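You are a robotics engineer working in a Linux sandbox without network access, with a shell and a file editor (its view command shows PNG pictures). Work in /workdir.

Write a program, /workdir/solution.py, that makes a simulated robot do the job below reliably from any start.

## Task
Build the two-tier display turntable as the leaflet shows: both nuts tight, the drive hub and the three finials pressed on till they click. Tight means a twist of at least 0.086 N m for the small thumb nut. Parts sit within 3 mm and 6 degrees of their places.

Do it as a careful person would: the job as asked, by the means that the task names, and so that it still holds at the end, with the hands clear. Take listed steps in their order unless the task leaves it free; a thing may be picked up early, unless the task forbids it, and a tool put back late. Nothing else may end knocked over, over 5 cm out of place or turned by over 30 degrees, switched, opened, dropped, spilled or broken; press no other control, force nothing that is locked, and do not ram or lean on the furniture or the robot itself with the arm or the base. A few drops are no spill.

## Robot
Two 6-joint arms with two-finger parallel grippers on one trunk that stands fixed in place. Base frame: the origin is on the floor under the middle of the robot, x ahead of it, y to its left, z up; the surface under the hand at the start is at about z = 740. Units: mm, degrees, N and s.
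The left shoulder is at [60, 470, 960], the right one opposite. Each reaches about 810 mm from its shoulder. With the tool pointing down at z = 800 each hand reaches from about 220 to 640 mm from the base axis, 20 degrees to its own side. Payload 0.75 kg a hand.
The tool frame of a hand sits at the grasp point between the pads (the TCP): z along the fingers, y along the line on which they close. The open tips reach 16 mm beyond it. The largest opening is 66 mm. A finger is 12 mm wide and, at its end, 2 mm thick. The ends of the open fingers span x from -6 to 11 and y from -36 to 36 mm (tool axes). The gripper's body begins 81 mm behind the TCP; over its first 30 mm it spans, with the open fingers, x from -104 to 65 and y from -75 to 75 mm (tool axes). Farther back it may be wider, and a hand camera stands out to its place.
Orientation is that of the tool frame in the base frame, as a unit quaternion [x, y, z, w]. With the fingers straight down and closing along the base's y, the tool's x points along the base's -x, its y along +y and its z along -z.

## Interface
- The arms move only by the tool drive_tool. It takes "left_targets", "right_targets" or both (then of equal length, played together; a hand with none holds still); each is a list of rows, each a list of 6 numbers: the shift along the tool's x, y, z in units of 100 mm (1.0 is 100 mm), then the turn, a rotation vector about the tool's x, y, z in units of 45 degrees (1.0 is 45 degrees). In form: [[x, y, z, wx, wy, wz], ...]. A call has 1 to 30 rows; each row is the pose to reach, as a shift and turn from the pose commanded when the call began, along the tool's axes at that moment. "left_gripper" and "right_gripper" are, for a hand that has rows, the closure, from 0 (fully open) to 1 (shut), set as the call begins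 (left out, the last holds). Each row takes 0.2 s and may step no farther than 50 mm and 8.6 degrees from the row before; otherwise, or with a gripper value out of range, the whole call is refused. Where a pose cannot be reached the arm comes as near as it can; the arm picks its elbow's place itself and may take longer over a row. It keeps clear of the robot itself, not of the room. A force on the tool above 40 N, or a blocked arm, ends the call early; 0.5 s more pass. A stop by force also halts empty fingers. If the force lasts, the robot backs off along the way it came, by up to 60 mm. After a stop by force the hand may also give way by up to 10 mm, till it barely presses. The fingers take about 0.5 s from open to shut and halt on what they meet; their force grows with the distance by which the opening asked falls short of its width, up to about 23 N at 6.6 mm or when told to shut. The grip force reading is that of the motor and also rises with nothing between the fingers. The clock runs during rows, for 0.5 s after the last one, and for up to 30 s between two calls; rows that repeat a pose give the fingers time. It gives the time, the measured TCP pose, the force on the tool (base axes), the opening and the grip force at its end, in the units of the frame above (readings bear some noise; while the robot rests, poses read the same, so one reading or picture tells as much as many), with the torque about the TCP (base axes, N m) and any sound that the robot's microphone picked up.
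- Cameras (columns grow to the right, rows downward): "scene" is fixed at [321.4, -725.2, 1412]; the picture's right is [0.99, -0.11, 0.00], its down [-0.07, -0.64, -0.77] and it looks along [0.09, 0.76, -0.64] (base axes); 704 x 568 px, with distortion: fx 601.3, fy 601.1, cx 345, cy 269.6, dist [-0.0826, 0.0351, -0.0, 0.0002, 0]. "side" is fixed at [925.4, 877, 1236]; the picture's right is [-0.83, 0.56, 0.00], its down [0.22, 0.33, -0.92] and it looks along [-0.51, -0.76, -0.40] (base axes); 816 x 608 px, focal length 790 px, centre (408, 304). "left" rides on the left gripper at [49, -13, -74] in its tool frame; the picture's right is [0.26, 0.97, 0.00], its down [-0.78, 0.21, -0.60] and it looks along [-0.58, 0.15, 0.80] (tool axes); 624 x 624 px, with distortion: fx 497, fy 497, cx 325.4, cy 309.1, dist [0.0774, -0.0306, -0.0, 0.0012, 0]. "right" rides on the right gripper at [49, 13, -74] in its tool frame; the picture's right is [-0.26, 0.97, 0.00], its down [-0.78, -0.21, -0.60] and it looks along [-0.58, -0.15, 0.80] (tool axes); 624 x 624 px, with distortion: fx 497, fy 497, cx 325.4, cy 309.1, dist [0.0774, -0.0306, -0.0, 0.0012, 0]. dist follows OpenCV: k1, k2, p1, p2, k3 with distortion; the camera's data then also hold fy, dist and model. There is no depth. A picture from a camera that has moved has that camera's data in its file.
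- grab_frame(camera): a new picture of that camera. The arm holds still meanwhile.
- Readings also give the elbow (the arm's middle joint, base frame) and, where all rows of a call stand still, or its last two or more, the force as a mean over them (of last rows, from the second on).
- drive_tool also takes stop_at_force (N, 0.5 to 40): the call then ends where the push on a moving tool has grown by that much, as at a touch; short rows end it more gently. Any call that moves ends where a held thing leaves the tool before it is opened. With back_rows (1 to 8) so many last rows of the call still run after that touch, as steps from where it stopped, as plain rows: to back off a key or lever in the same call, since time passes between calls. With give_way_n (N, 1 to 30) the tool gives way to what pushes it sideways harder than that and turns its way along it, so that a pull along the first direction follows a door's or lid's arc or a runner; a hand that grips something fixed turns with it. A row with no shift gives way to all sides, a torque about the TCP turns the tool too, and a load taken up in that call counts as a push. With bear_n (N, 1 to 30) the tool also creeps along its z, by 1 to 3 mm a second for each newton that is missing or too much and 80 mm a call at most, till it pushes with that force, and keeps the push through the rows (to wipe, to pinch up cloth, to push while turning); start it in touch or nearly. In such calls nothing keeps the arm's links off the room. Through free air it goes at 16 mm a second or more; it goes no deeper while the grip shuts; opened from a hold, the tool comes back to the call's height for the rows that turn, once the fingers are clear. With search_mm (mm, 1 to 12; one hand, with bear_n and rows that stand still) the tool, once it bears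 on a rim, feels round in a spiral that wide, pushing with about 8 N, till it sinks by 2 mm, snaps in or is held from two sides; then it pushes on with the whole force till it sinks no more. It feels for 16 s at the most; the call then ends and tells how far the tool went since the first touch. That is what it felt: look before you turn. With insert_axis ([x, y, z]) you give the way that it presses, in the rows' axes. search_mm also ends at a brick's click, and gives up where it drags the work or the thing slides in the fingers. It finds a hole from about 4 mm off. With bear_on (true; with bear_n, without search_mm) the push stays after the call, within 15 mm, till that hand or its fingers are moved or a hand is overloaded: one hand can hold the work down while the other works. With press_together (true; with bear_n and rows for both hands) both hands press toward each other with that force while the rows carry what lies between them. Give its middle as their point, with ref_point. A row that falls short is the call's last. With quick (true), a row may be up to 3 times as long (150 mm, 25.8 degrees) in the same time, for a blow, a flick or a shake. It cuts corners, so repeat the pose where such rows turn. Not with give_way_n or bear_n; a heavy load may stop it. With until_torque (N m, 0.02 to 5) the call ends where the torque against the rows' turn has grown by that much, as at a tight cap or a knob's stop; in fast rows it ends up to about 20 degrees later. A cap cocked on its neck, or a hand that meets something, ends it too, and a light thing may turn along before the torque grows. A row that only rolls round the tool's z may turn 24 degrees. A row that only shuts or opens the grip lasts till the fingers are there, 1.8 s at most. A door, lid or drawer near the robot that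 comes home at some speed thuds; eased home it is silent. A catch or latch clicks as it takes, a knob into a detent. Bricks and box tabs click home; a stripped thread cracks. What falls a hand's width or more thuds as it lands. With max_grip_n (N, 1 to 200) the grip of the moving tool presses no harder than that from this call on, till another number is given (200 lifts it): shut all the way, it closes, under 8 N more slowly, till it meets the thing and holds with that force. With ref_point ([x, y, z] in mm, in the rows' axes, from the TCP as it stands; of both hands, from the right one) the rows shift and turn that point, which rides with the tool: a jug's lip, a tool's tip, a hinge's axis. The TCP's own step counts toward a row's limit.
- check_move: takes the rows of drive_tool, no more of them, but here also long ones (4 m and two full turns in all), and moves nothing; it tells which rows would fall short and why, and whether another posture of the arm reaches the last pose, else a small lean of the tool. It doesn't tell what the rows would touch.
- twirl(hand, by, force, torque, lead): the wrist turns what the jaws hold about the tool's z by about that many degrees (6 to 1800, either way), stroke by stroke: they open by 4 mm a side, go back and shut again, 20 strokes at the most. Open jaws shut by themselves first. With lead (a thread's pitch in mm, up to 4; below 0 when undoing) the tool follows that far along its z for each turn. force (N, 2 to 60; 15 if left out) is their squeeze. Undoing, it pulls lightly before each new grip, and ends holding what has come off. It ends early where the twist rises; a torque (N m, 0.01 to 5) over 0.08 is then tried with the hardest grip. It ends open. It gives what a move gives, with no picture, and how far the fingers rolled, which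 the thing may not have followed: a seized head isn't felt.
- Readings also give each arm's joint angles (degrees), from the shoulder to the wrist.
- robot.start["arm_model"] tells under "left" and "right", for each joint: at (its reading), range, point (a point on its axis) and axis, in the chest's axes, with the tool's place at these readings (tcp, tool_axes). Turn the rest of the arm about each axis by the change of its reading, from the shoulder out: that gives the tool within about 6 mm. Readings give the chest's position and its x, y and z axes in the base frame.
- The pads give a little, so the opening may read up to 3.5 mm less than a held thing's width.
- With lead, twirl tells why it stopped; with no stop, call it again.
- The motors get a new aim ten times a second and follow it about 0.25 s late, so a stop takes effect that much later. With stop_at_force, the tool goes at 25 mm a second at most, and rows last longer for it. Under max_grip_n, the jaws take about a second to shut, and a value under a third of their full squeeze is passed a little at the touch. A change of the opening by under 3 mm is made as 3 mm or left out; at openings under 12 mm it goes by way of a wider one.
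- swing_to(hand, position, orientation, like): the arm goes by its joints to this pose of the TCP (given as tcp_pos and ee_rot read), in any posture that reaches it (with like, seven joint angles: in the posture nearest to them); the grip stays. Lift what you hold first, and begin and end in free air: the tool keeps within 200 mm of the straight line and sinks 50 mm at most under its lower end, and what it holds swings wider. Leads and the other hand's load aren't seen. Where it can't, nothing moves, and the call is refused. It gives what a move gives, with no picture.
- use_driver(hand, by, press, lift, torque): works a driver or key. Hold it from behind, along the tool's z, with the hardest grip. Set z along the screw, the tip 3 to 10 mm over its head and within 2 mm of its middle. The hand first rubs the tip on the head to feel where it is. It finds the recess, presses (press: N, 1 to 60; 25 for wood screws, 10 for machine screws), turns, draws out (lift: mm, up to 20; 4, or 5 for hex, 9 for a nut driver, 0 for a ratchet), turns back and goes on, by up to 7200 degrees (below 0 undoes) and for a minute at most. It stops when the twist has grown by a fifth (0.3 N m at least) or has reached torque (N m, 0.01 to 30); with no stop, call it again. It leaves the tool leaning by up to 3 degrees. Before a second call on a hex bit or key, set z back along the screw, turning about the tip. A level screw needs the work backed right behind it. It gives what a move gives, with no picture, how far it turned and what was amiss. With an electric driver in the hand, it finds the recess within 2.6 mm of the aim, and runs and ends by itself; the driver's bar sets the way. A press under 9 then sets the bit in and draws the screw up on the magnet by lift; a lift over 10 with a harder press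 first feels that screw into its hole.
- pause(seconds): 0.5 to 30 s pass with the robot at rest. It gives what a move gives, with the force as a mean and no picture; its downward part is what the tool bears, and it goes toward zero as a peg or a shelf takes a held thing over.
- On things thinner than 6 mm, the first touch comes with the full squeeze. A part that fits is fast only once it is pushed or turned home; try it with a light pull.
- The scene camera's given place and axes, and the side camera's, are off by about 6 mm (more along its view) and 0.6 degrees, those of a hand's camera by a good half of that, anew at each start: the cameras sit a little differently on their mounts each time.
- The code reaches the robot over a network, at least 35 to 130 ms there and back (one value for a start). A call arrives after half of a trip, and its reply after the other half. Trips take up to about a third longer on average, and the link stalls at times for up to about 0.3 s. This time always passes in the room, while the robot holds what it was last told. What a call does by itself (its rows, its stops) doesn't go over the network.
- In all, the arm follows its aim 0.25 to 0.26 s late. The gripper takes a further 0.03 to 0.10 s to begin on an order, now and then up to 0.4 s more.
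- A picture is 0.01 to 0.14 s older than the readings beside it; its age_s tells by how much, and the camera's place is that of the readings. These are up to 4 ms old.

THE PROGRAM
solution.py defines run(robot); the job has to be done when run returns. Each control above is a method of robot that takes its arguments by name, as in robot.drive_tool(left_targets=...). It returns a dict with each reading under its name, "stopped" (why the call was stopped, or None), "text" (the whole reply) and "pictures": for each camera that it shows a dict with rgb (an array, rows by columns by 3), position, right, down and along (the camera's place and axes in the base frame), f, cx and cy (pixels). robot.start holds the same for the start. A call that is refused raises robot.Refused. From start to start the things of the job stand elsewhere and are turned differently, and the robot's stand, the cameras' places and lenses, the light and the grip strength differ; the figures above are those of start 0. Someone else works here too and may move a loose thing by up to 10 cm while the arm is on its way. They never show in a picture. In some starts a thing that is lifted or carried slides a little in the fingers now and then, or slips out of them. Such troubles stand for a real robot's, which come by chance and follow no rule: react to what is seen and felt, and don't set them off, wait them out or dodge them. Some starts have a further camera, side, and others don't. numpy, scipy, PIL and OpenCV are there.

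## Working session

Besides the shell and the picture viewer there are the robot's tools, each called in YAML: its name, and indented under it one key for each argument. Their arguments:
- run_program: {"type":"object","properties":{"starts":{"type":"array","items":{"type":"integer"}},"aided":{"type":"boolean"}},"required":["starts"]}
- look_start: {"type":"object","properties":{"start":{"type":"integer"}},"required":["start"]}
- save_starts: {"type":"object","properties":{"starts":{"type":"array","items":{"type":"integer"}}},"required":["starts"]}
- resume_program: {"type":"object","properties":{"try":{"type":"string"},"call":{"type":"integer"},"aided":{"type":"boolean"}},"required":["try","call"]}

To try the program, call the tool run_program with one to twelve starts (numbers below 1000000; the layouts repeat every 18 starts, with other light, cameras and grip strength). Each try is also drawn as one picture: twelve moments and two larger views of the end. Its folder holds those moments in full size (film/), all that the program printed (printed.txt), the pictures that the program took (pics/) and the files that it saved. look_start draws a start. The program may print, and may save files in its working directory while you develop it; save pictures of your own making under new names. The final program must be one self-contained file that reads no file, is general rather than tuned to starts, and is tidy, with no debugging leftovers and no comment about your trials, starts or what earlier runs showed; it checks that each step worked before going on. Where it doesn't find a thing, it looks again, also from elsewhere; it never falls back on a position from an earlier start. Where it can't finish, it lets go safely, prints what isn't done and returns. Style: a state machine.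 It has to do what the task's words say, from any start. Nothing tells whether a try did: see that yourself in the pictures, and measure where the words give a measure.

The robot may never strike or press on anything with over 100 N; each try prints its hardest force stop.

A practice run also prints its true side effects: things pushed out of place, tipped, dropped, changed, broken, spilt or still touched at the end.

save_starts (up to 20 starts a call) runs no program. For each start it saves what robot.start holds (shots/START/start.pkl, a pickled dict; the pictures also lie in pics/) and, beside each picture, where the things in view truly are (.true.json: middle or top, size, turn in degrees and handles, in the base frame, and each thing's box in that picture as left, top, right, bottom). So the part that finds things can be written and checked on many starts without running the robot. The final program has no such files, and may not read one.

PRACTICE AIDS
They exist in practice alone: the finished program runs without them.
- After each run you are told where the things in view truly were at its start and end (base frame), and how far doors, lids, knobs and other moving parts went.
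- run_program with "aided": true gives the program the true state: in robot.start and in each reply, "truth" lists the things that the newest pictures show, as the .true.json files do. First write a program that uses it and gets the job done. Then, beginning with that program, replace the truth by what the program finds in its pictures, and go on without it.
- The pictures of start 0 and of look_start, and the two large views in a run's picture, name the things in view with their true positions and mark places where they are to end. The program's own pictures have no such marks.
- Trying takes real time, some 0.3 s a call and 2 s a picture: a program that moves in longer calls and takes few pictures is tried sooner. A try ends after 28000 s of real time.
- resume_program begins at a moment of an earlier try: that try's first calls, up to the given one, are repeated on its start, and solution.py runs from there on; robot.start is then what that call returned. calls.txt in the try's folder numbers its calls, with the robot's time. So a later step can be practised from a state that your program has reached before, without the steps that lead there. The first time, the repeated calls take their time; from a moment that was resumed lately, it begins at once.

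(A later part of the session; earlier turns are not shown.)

View /workdir/dev/v/b.png

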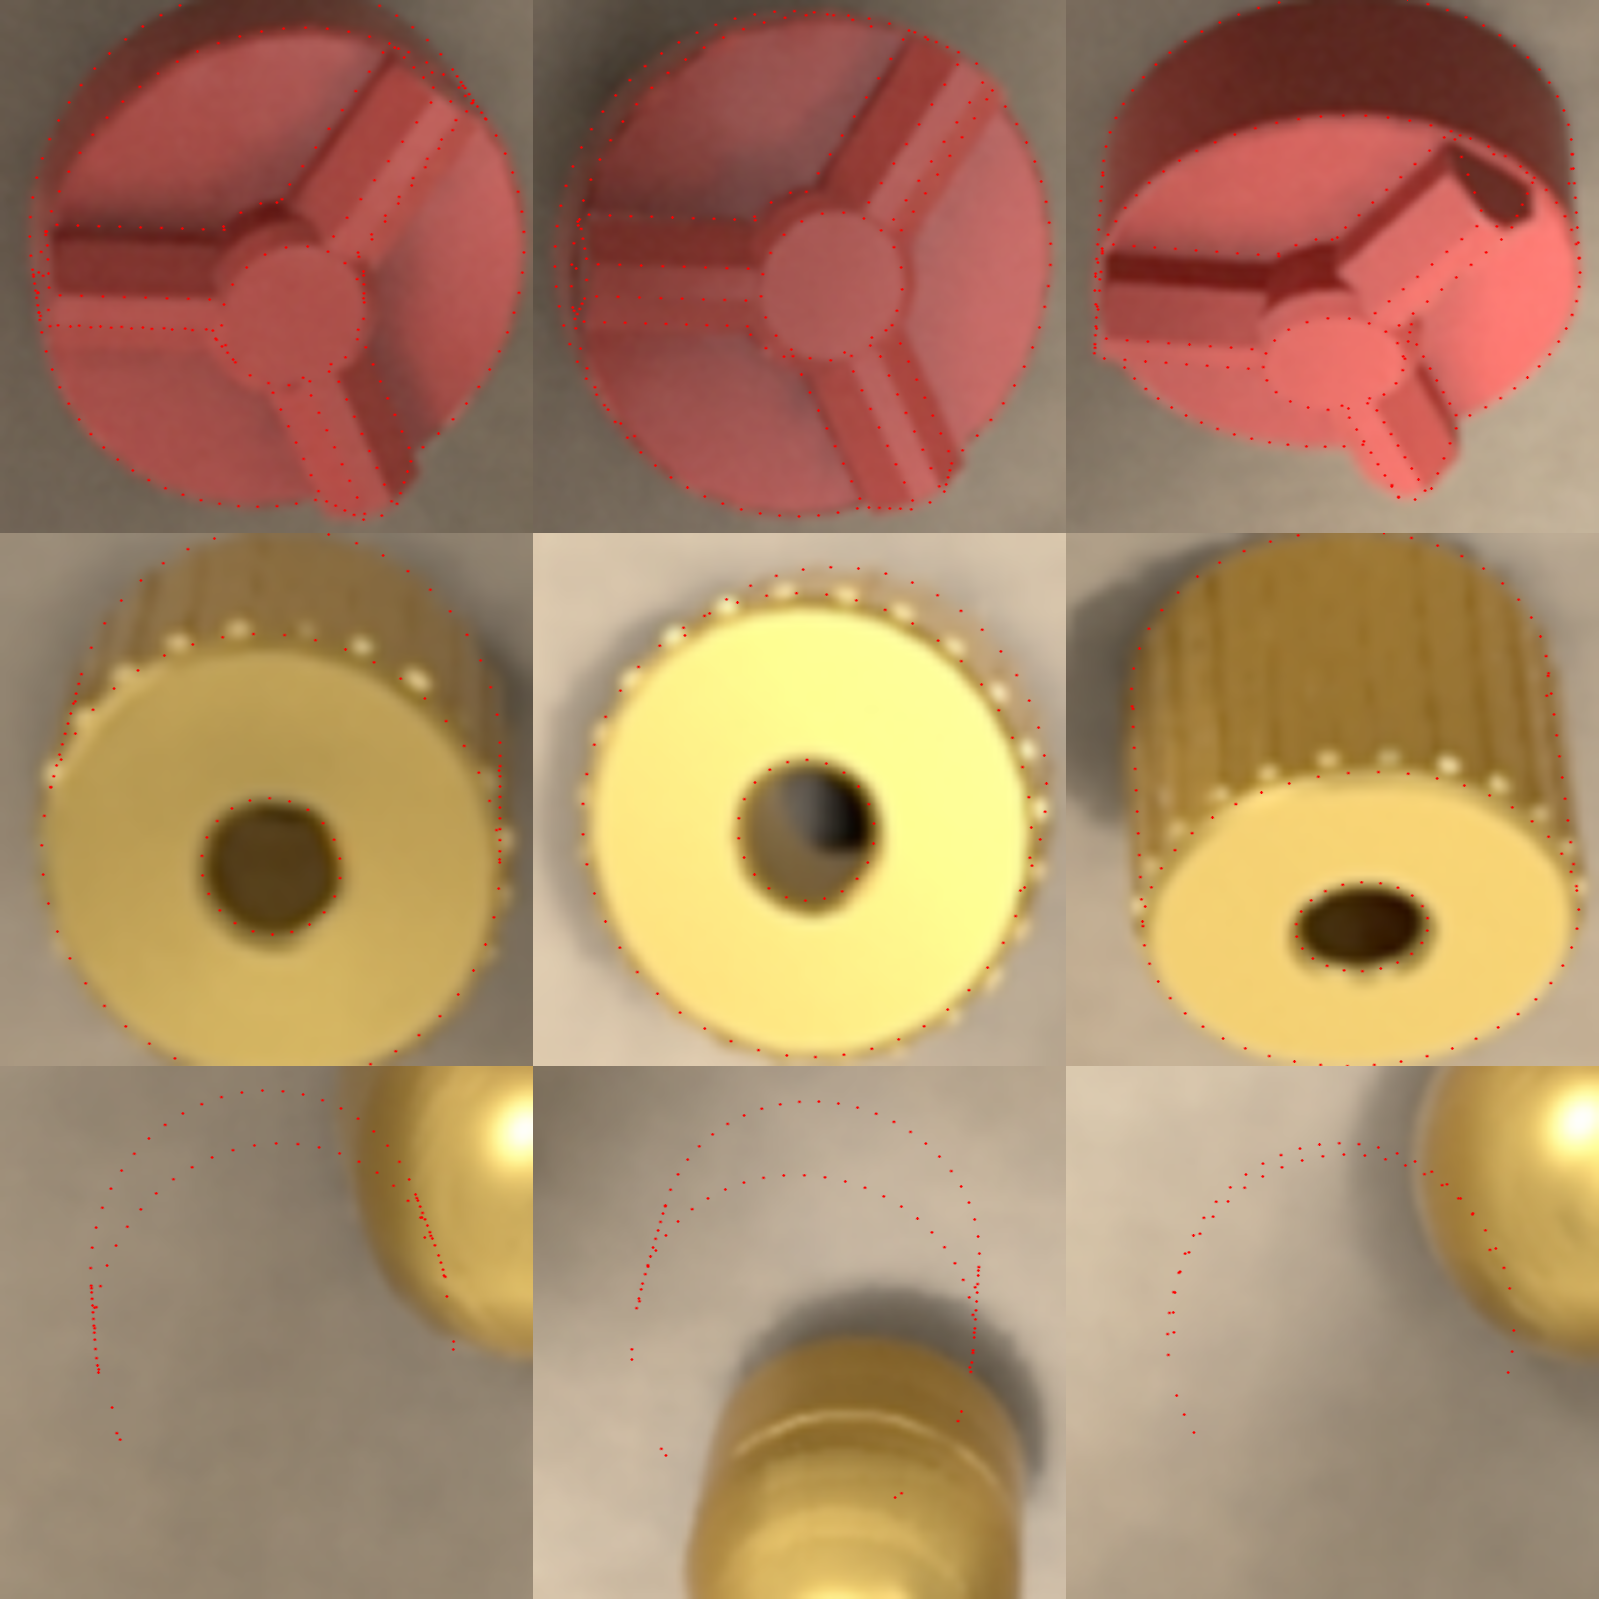

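View /workdir/dev/v/a.png

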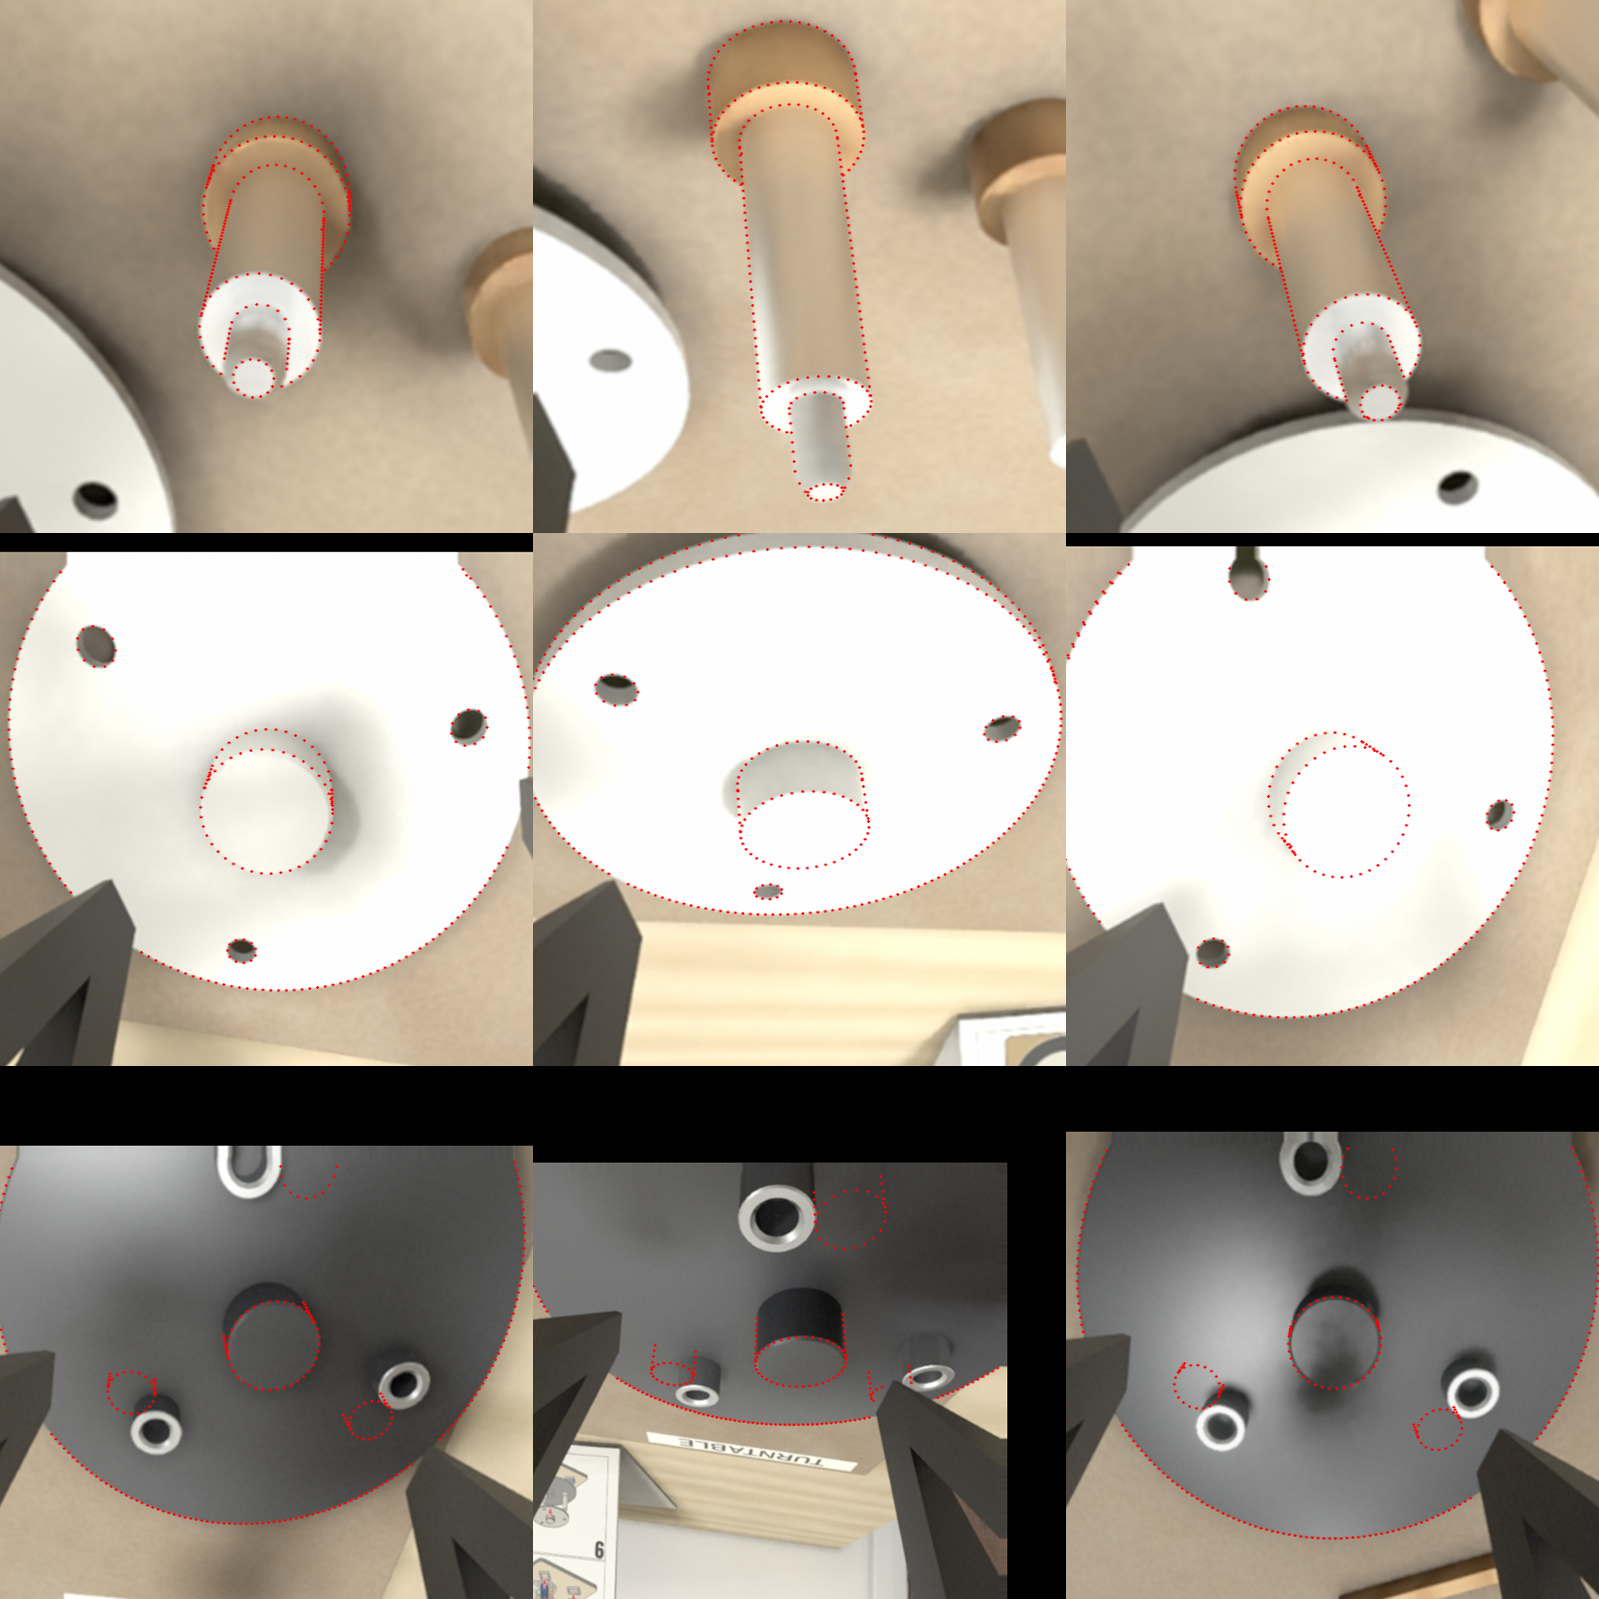

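```bash
cd /workdir; ls; ls src dev; wc -l src/*.py dev/*.py; cat src/a_geom.py src/b_shape.py
```

```text
dev
pics
runs
shots
solution.py
src
start0
dev:
__pycache__
an1.py
an2.py
an3.py
an4.py
an5.py
an6.py
an7.py
base.py
base1.pkl
cal1.pkl
cal1.py
cam.py
d.py
fing.py
fing2.py
kin.py
mont.py
parts.py
pm.py
v

src:
a_geom.py
b_shape.py
c_view.py
e_chain.py
  104 src/a_geom.py
  112 src/b_shape.py
  218 src/c_view.py
   82 src/e_chain.py
   14 dev/an1.py
   17 dev/an2.py
   13 dev/an3.py
   36 dev/an4.py
   16 dev/an5.py
   11 dev/an6.py
   17 dev/an7.py
   51 dev/base.py
   26 dev/cal1.py
   11 dev/cam.py
   68 dev/d.py
   63 dev/fing.py
   27 dev/fing2.py
   70 dev/kin.py
   15 dev/mont.py
   93 dev/parts.py
   10 dev/pm.py
 1074 total
import cv2
import numpy as np
from scipy.spatial import ConvexHull
from scipy.spatial.transform import Rotation

# ---------------------------------------------------------------------------
# Poses are 4 x 4 matrices. Lengths are in mm, angles in degrees.
# ---------------------------------------------------------------------------

UP = np.array([0.0, 0.0, 1.0])


def unit(v):
    v = np.asarray(v, float)
    return v / np.maximum(np.linalg.norm(v, axis=-1, keepdims=True), 1e-12)


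def norm(v):
    return float(np.linalg.norm(v))


def wrap(angle, period=360.0):
    return (angle + period / 2) % period - period / 2


def heading(v):
    return float(np.degrees(np.arctan2(v[1], v[0])))


def angle_between(a, b):
    return float(np.degrees(np.arccos(np.clip(unit(a) @ unit(b), -1, 1))))


def shift(x=0.0, y=0.0, z=0.0):
    pose = np.eye(4)
    pose[:3, 3] = x, y, z
    return pose


def turn(vector):
    """The pose that turns by a rotation vector."""
    pose = np.eye(4)
    pose[:3, :3] = cv2.Rodrigues(np.radians(np.array(vector, float)))[0]
    return pose


def axis_turn(i, angle):
    c, s = np.cos(np.radians(angle)), np.sin(np.radians(angle))
    j, k = (i + 1) % 3, (i + 2) % 3
    pose = np.eye(4)
    pose[j, j], pose[j, k], pose[k, j], pose[k, k] = c, -s, s, c
    return pose


def rx(angle):
    return axis_turn(0, angle)


def ry(angle):
    return axis_turn(1, angle)


def rz(angle):
    return axis_turn(2, angle)


def inv(pose):
    out = np.eye(4)
    out[:3, :3] = pose[:3, :3].T
    out[:3, 3] = -pose[:3, :3].T @ pose[:3, 3]
    return out


def apply(pose, points):
    return np.asarray(points, float) @ pose[:3, :3].T + pose[:3, 3]


def to_pose(twist):
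    pose = turn(twist[3:6])
    pose[:3, 3] = twist[:3]
    return pose


def to_twist(pose):
    return np.r_[pose[:3, 3], Rotation.from_matrix(pose[:3, :3]).as_rotvec(degrees=True)]


def placed(pose, position):
    """The same orientation at another position."""
    out = pose.copy()
    out[:3, 3] = position
    return out


def blend(a, b, s):
    return a @ to_pose(s * to_twist(inv(a) @ b))


def swing(a, b):
    """The least turn that takes direction a to direction b."""
    axis = np.cross(unit(a), unit(b))
    if norm(axis) < 1e-9:
        axis = np.cross(unit(a), [0.6, 0.8, 0.01])
    return turn(unit(axis) * angle_between(a, b))
from a_geom import *  # dev

# ---------------------------------------------------------------------------
# Shapes: convex solids that hide things, and edges that show in pictures
# ---------------------------------------------------------------------------


class Shape:
    """A union of convex solids with sampled edges."""

    def __init__(self, spacing=1.5):
        self.spacing = spacing
        self.solids, self.colours, self.lines, self.cones = [], [], [], []

    def solid(self, corners, colour=None):
        self.solids.append(np.asarray(corners, float))
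        self.colours.append(colour)

    def curve(self, points, tangents, crease=False):
        self.lines.append(np.c_[points, unit(tangents), np.full(len(points), crease)])

    def count(self, length):
        return max(1, int(round(length / self.spacing)))

    def line(self, a, b, crease=False):
        a, b = np.asarray(a, float), np.asarray(b, float)
        n = self.count(norm(b - a))
        s = (np.arange(n)[:, None] + 0.5) / n
        self.curve(a + s * (b - a), np.tile(b - a, (n, 1)), crease)

    def circle(self, r, z, at=np.eye(4), start=0.0, end=360.0):
        n = self.count(max(r, 3.5) * np.radians(end - start))
        a = np.radians(start + (end - start) * (np.arange(n) + 0.5) / n)
        c, s = np.cos(a), np.sin(a)
        self.curve(apply(at, np.c_[r * c, r * s, np.full(n, z)]), np.c_[-s, c, 0 * a] @ at[:3, :3].T)

    def prism(self, outline, z0, z1, colour=None, at=np.eye(4), edges=True):
        low, high = (apply(at, np.c_[outline, np.full(len(outline), z)]) for z in (z0, z1))
        self.solid(np.r_[low, high], colour)
        for i in range(len(low) if edges else 0):
            for a, b in ((low[i - 1], low[i]), (high[i - 1], high[i]), (low[i], high[i])):
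                self.line(a, b, True)

    def box(self, x0, x1, y0, y1, z0, z1, colour=None, at=np.eye(4), edges=True):
        self.prism([(x0, y0), (x1, y0), (x1, y1), (x0, y1)], z0, z1, colour, at, edges)

    def lathe(self, profile, colour=None, at=np.eye(4), rims=None):
        """A convex body of revolution from (radius, z) pairs; rims are those that show as circles."""
        sides = 12 if max(r for r, _ in profile) < 20 else 32
        a = np.arange(sides) * 2 * np.pi / sides
        rings = [np.c_[r * np.cos(a), r * np.sin(a), np.full(sides, z)] for r, z in profile]
        self.solid(apply(at, np.concatenate(rings)), colour)
        for i in range(len(profile)) if rims is None else rims:
            self.circle(*profile[i], at)
        for (r0, z0), (r1, z1) in zip(profile, profile[1:]):
            n = self.count(np.hypot(r1 - r0, z1 - z0))
            for s in (np.arange(n) + 0.5) / n:
                centre = apply(at, [0, 0, z0 + s * (z1 - z0)])
                self.cones.append(np.r_[centre, at[:3, 2], r0 + s * (r1 - r0), (r1 - r0) / (z1 - z0)])

    def close(self):
        """Works out the solids' faces and drops the edges that are buried or flush."""
        faces = [np.unique(ConvexHull(s).equations.round(4), axis=0) for s in self.solids]
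        self.faces = np.concatenate(faces).astype(np.float32)
        self.first = np.cumsum([0] + [len(f) for f in faces[:-1]])
        self.corners = np.concatenate(self.solids)
        self.centre = (self.corners.min(0) + self.corners.max(0)) / 2
        self.radius = np.linalg.norm(self.corners - self.centre, axis=1).max()
        self.cones = np.reshape(self.cones, (-1, 8))
        lines = np.concatenate(self.lines) if self.lines else np.zeros((0, 7))
        u = unit(np.cross(lines[:, 3:6], [0.31, 0.55, 0.77]))
        v = np.cross(lines[:, 3:6], u)
        probes = [lines[:, :3] + 0.2 * (u * np.cos(a) + v * np.sin(a)) for a in np.arange(12) * np.pi / 6]
        filled = sum((self.clearance(p) < 0).astype(int) for p in probes)
        self.kept = (lines[:, 6] == 0) | ((filled != 6) & (filled < 12))
        self.edges = lines[self.kept, :6]
        return self

    def clearance(self, points):
        """About how far each point lies outside the shape (below 0: inside)."""
        d = points @ self.faces[:, :3].T + self.faces[:, 3]
        return np.maximum.reduceat(d, self.first, axis=1).min(1)

    def outline(self, eye):
        """Points and tangents of all edges, with the outlines of round solids as seen from eye."""
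        centre, axis, r, slope = self.cones[:, :3], self.cones[:, 3:6], self.cones[:, 6], self.cones[:, 7]
        height = ((eye - centre) * axis).sum(1)
        aside = eye - centre - height[:, None] * axis
        cos = (r + slope * height) / np.maximum(np.linalg.norm(aside, axis=1), 1e-6)
        sin = np.sqrt(np.maximum(1 - cos**2, 0))
        parts, real = [self.edges], [np.ones(len(self.edges), bool)]
        for side in (-1, 1):
            out = unit(aside) * cos[:, None] + side * np.cross(axis, unit(aside)) * sin[:, None]
            parts.append(np.c_[centre + r[:, None] * out, unit(axis + slope[:, None] * out)])
            real.append(np.abs(cos) < 0.999)
        edges = np.concatenate(parts)
        return edges[:, :3], edges[:, 3:], np.concatenate(real)

    def cast(self, eye, rays, shrink=0.0):
        """For unit rays from eye: the distance to the first solid (inf: none) and that solid's number."""
        distance, which = np.full(len(rays), np.inf), np.zeros(len(rays), int)
        to_centre = self.centre - eye
        near = to_centre @ to_centre - (rays @ to_centre)**2 < self.radius**2
        if near.any():
            slope = rays[near].astype(np.float32) @ self.faces[:, :3].T
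            slope[slope == 0] = 1e-9
            t = -(self.faces[:, :3] @ eye + self.faces[:, 3] + shrink).astype(np.float32) / slope
            enter = np.maximum.reduceat(np.where(slope < 0, t, -np.inf), self.first, axis=1)
            leave = np.minimum.reduceat(np.where(slope > 0, t, np.inf), self.first, axis=1)
            enter[(enter >= leave) | (leave <= 0)] = np.inf
            distance[near], which[near] = enter.min(1), enter.argmin(1)
        return distance, which
```

```bash
cd /workdir; cat src/c_view.py src/e_chain.py
```

```text
from b_shape import *  # dev

# ---------------------------------------------------------------------------
# Pictures, and fitting shapes to their edges
# ---------------------------------------------------------------------------

OPPONENT = np.float32([[1 / 3, 1 / 3, 1 / 3], [0.9, -0.9, 0], [0.45, 0.45, -0.9]])


def sample(image, uv):
    """Bilinear samples of an image at an array (n, m, 2) of pixels."""
    return cv2.remap(image, np.ascontiguousarray(uv, np.float32), None, cv2.INTER_LINEAR,
                     borderMode=cv2.BORDER_REPLICATE)


class View:
    """An undistorted picture with the camera's pose and the things that may hide others in it."""

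    def __init__(self, picture, pose=None, balance=np.ones(3)):
        self.f, self.middle = picture['f'], np.array([picture['cx'], picture['cy']], float)
        lens = np.array([[self.f, 0, picture['cx']], [0, picture.get('fy', self.f), picture['cy']], [0, 0, 1]])
        pinhole = lens.copy()
        pinhole[1, 1] = self.f
        self.size = np.array(picture['rgb'].shape[1::-1])
        maps = cv2.initUndistortRectifyMap(lens, np.array(picture.get('dist', np.zeros(5)), float), None,
                                           pinhole, tuple(self.size), cv2.CV_32FC1)
        rgb = cv2.remap(np.float32(picture['rgb']), *maps, cv2.INTER_CUBIC, borderMode=cv2.BORDER_REPLICATE)
        self.valid = cv2.erode(np.uint8((maps[0] > 0) & (maps[0] < self.size[0] - 1) & (maps[1] > 0)
                                        & (maps[1] < self.size[1] - 1)), np.ones((7, 7)), borderValue=0)
        self.rgb = cv2.GaussianBlur(np.clip(rgb, 0, 255), (0, 0), 0.6)
        self.balance = np.float32(balance)
        self.lab = cv2.transform(self.rgb, OPPONENT)
        self.given = np.eye(4)
        self.given[:3] = np.c_[picture['right'], picture['down'], picture['along'], picture['position']]
        self.given = to_pose(to_twist(self.given))
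        self.pose = self.given if pose is None else pose
        self.blockers, self.maps = [], {}

    def project(self, points):
        local = apply(inv(self.pose), points)
        return self.middle + self.f * local[..., :2] / np.maximum(local[..., 2:], 1e-3)

    def rays(self, uv):
        uv = np.asarray(uv, float)
        flat = np.concatenate([(uv - self.middle) / self.f, np.ones(uv.shape[:-1] + (1,))], -1)
        return unit(flat) @ self.pose[:3, :3].T

    def on_level(self, uv, z):
        rays = self.rays(uv)
        return self.pose[:3, 3] + rays * (z - self.pose[2, 3]) / np.minimum(rays[..., 2:], -1e-3)

    def shows(self, uv):
        pixel = np.clip(np.round(uv), 0, self.size - 1).astype(int)
        return self.valid[pixel[..., 1], pixel[..., 0]] > 0

    def colour(self, name):
        """How much each pixel looks like the named colour, from 0 to 1."""
        if name not in self.maps:
            self.maps[name] = np.float32(colour_likeness(name, self.rgb * self.balance))
        return self.maps[name]

    def depth(self, rays, things, margin=0.0):
        """The distance along each ray to the nearest of some (shape, pose) pairs."""
        nearest = np.full(len(rays), np.inf)
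        for shape, pose in things:
            eye = apply(inv(pose), self.pose[:3, 3])
            nearest = np.minimum(nearest, shape.cast(eye, rays @ pose[:3, :3], -margin)[0])
        return nearest

    def sees(self, points, others=()):
        offset = np.atleast_2d(points) - self.pose[:3, 3]
        clear = self.depth(unit(offset), self.blockers + list(others)) > np.linalg.norm(offset, axis=1)
        return clear & self.shows(self.project(np.atleast_2d(points)))

    def edges(self, shape, pose, others=(), margin=0.8):
        """The visible edge samples of a shape: points, tangents, and the colours left and right of them."""
        eye = apply(inv(pose), self.pose[:3, 3])
        points, tangents, keep = shape.outline(eye)
        rays, reach = unit(points - eye), np.linalg.norm(points - eye, axis=1)
        aside = np.cross(rays, tangents)
        keep &= (np.linalg.norm(aside, axis=1) > 0.25) & self.shows(self.project(apply(pose, points)))
        index = np.flatnonzero(keep)
        index = index[shape.cast(eye, rays[index], 0.06)[0] > reach[index] - 0.1]
        hidden = self.depth(rays[index] @ pose[:3, :3].T, self.blockers + list(others), margin)
        index = index[hidden > reach[index] + 0.5]
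        names = np.array(shape.colours + [None], object)
        sides = []
        for side in (-1, 1):
            step = side * unit(aside[index]) * (2.0 / self.f + 0.25 / reach[index, None])
            distance, which = shape.cast(eye, unit(rays[index] + step))
            sides.append(names[np.where(np.isfinite(distance), which, -1)])
        return Edges(points[index], tangents[index], sides, index)

    def locate(self, edges, pose):
        """Pixels of edge samples, and the edges' normals there."""
        points = apply(pose, edges.points)
        uv = self.project(points)
        along = unit(self.project(points + 0.1 * edges.tangents @ pose[:3, :3].T) - uv)
        return uv, np.c_[-along[:, 1], along[:, 0]]

    def profiles(self, edges, uv, normal, reach):
        """Edge strength and quality along each normal, at whole pixels from -reach to reach."""
        steps = np.arange(-reach - 3, reach + 4)
        grid = uv[:, None] + steps[:, None] * normal[:, None]
        along = normal[:, None, ::-1] * [1.3, -1.3]
        lab = (sample(self.lab, grid) + sample(self.lab, grid + along) + sample(self.lab, grid - along)) / 3
        strength = np.linalg.norm(lab[:, 4:-2] - lab[:, 2:-4], axis=2)
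        contrast = strength / (lab[:, 3:-3, 0] + 30)
        quality = contrast**2 / (contrast**2 + 0.07**2)
        for name, sign in edges.signs.items():
            rows = sign != 0
            like = sample(self.colour(name), grid[rows])
            rise = (like[:, 6:] - like[:, :-6]) * sign[rows, None]
            quality[rows] *= 0.25 + 0.75 * np.clip(rise * 1.6, 0, 1)
        return strength, quality

    def match(self, edges, pose, spread):
        """For each sample the best edge near it: its pixel, the normal and how good it is."""
        uv, normal = self.locate(edges, pose)
        reach = int(np.ceil(2.5 * spread)) + 1
        strength, quality = self.profiles(edges, uv, normal, reach)
        before, here, after = strength[:, :-2], strength[:, 1:-1], strength[:, 2:]
        peak = (here >= before) & (here > after)
        offset = np.arange(1 - reach, reach) + peak * 0.5 * (after - before) / np.maximum(
            2 * here - before - after, 1e-6)
        quality = quality[:, 1:-1] * peak
        best = (np.arange(len(uv)), np.argmax(quality * np.exp(-0.5 * (offset / spread)**2), axis=1))
        return uv + offset[best][:, None] * normal, normal, quality[best]

    def slide(self, shape, pose, reach, others=()):
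        """Shifts a shape across the picture, by up to reach pixels, to where its edges fit best."""
        edges = self.edges(shape, pose, others)
        if len(edges.points) < 8:
            return pose, 0.0
        uv, normal = self.locate(edges, pose)
        offsets = np.arange(-reach, reach + 1, 2.0)
        moves = np.stack(np.meshgrid(offsets, offsets), -1).reshape(-1, 2)
        rows = np.arange(0, len(uv), len(uv) // 200 + 1)
        grid = uv[rows, None] + moves
        before, after = (grid + 2 * side * normal[rows, None] for side in (-1, 1))
        a, b = sample(self.lab, before), sample(self.lab, after)
        contrast = np.linalg.norm(b - a, axis=2) / (0.5 * (a + b)[..., 0] + 30)
        quality = contrast**2 / (contrast**2 + 0.12**2)
        for name, sign in edges.signs.items():
            sign = sign[rows]
            rise = sample(self.colour(name), after + normal[rows, None]) - sample(
                self.colour(name), before - normal[rows, None])
            quality *= np.where(sign[:, None] != 0, 0.25 + 0.75 * np.clip(1.6 * rise * sign[:, None], 0, 1), 1)
        score = quality.mean(0)
        centre = apply(pose, edges.points.mean(0))
        offset = centre - self.pose[:3, 3]
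        ray = self.rays(self.project(centre) + moves[score.argmax()])
        return shift(*(ray * norm(offset) - offset)) @ pose, float(score.max())

    def fit(self, shape, pose, sigma, spreads=(4, 2, 1.2), others=(), prior=None):
        """Refines a shape's pose. sigma is the doubt about the prior pose, along and about the shape's axes."""
        prior = pose if prior is None else prior
        stiffness = np.diag(1 / np.square(np.array(sigma, float)))
        result = Fit(pose, 0.0, 0, stiffness)
        for i, spread in enumerate(spreads):
            if i in (0, len(spreads) - 1):
                edges = self.edges(shape, pose, others)
            if len(edges.points) < 8:
                return result
            target, normal, quality = self.match(edges, pose, spread)
            for _ in range(4):
                in_camera = inv(self.pose) @ pose
                x = apply(in_camera, edges.points)
                miss = ((target - self.middle - self.f * x[:, :2] / x[:, 2:]) * normal).sum(1)
                push = np.c_[normal, -(normal * x[:, :2]).sum(1) / x[:, 2]] * self.f / x[:, 2:] @ in_camera[:3, :3]
                rows = np.c_[push, np.radians(np.cross(edges.points, push))]
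                weight = quality / (1 + (miss / (0.5 * spread))**2)**2
                scale = 2.0 / (1 + weight.sum() / 60)
                information = scale * (rows.T * weight) @ rows + stiffness
                pull = scale * rows.T @ (weight * miss) - stiffness @ to_twist(inv(prior) @ pose)
                pose = pose @ to_pose(np.linalg.solve(information, pull))
        score = float(np.mean(quality * np.exp(-0.5 * (miss / 0.9)**2)))
        return Fit(pose, score, len(miss), information)


class Edges:
    """Edge samples of a shape in its own frame; signs tell on which side a colour lies."""

    def __init__(self, points, tangents, sides, index):
        self.points, self.tangents, self.index = points, tangents, index
        self.signs = {name: (sides[1] == name).astype(int) - (sides[0] == name)
                      for name in set(np.r_[sides[0], sides[1]]) if name}
        self.signs = {name: sign for name, sign in self.signs.items() if sign.any()}


class Fit:
    """A fitted pose, the share of its edges that were found, their number, and the pose's information."""

    def __init__(self, pose, score, count, information):
        self.pose, self.score, self.count, self.information = pose, score, count, information


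def ramp(x, low, high):
    return np.clip((x - low) / (high - low), 0, 1)


def colour_likeness(name, rgb):
    r, g, b = (rgb[..., i] + 4 for i in range(3))
    if name == 'blue':
        return ramp(b / r, 1.25, 1.7)
    if name == 'green':
        return ramp(g / np.maximum(r, b), 1.12, 1.4)
    if name == 'red':
        return ramp(r / g, 1.6, 2.2) * ramp(b / g, 0.65, 0.8)
    if name == 'orange':
        return ramp(r / g, 1.5, 1.85) * ramp(b / g, 0.75, 0.6)
    if name == 'brass':
        return ramp(b / g, 0.68, 0.5) * ramp(r / g, 1.7, 1.5)
    if name == 'black':
        return ramp(np.maximum(r, g), 95, 55)
    if name == 'grey':
        return ramp(b / r, 0.8, 0.97)
    raise KeyError(name)
from c_view import *  # dev

# ---------------------------------------------------------------------------
# Kinematics of the two arms
# ---------------------------------------------------------------------------

UPPER_ARM, FOREARM, WRIST_TO_TCP, UPPER_ARM_KINK = 305.94, 300.0, 199.7, 11.31
LONGEST_REACH = 601.0
JOINT_LOW = np.array([-170.0, -100.0, 4.0, -100.0, 12.0, -166.0])
JOINT_HIGH = np.array([170.0, 68.0, 170.0, 100.0, 121.0, 166.0])
TOOL_DOWN = np.diag([-1.0, 1.0, -1.0, 1.0])
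FLANGE = ry(-90) @ TOOL_DOWN @ shift(z=WRIST_TO_TCP)


class Chain:
    """The six joints of one arm, from the shoulder to the wrist."""

    def __init__(self, side):
        self.sign = -1 if side == 'left' else 1
        self.shoulder = np.array([60.0, -470.0 * self.sign, 960.0])

    def frames(self, q):
        """The pose of each joint after its turn, then that of the tool."""
        waist = shift(*self.shoulder) @ rz(self.sign * q[0])
        upper = waist @ ry(q[1] + UPPER_ARM_KINK)
        fore = upper @ shift(z=UPPER_ARM) @ ry(q[2] - UPPER_ARM_KINK - 90)
        roll = fore @ shift(FOREARM) @ rx(self.sign * q[3])
        pitch = roll @ ry(q[4])
        twist = pitch @ rx(self.sign * q[5])
        return waist, upper, fore, roll, pitch, twist, twist @ FLANGE

    def forward(self, q):
        return self.frames(q)[-1]

    def stretch(self, poses):
        """The distance from the shoulder to the wrist."""
        return np.linalg.norm(poses[..., :3, 3] - WRIST_TO_TCP * poses[..., :3, 2] - self.shoulder, axis=-1)

    def inverse(self, poses):
        """Joint angles for a tool pose, or for an array of them."""
        wrist = poses[..., :3, 3] - WRIST_TO_TCP * poses[..., :3, 2] - self.shoulder
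        bearing = np.arctan2(wrist[..., 1], wrist[..., 0])
        slope = np.arctan2(np.hypot(wrist[..., 0], wrist[..., 1]), wrist[..., 2])
        d = np.clip(np.linalg.norm(wrist, axis=-1), 50, UPPER_ARM + FOREARM - 0.1)
        upper = slope - np.arccos((UPPER_ARM**2 + d**2 - FOREARM**2) / (2 * UPPER_ARM * d))
        fore = slope + np.arccos((FOREARM**2 + d**2 - UPPER_ARM**2) / (2 * FOREARM * d))
        c, s = np.cos(bearing), np.sin(bearing)
        x = np.stack([c * np.sin(fore), s * np.sin(fore), np.cos(fore)], -1)
        y = np.stack([-s, c, 0 * c], -1)
        hand = np.stack([x, y, np.cross(x, y)], -2) @ poses[..., :3, :3] @ FLANGE[:3, :3].T
        q = np.stack([self.sign * bearing, upper, fore - upper,
                      self.sign * np.arctan2(hand[..., 1, 0], -hand[..., 2, 0]),
                      np.arccos(np.clip(hand[..., 0, 0], -1, 1)),
                      self.sign * np.arctan2(hand[..., 0, 1], hand[..., 0, 2])], -1)
        return np.degrees(q) + [0, -UPPER_ARM_KINK, UPPER_ARM_KINK, 0, 0, 0]

    def reaches(self, poses, spare=0.0):
        q = self.inverse(poses)
        within = (q >= JOINT_LOW + spare / 2) & (q <= JOINT_HIGH - spare / 2)
        return within.all(-1) & (self.stretch(poses) <= LONGEST_REACH - spare)

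    def axes(self, frames):
        columns = ((2, self.sign), (1, 1), (1, 1), (0, self.sign), (1, 1), (0, self.sign))
        return np.array([f[:3, i] * sign for f, (i, sign) in zip(frames, columns)])

    def jacobian(self, q):
        """The tool's shift (mm) and turn (degrees) in base axes for each degree of each joint."""
        frames = self.frames(q)
        axes = self.axes(frames)
        levers = frames[-1][:3, 3] - np.array([f[:3, 3] for f in frames[:6]])
        return np.c_[np.radians(np.cross(axes, levers)), axes].T

    def load(self, q, payload=0.0):
        """The torque (N m) that gravity puts on each joint."""
        frames = self.frames(q)
        axes, origins = self.axes(frames), np.array([f[:3, 3] for f in frames[:6]])
        torque = np.zeros(6)
        for mass, link, centre in ((0.8, 1, (0, 0, 214)), (0.75, 2, (180, 0, 0)), (0.8, 6, (0, 0, -115)),
                                   (payload, 6, (0, 0, 15))):
            moments = np.cross(apply(frames[link], centre) - origins, -UP * mass * 0.00981)
            torque += (moments * axes).sum(1) * (np.arange(6) <= link)
        return torque
```

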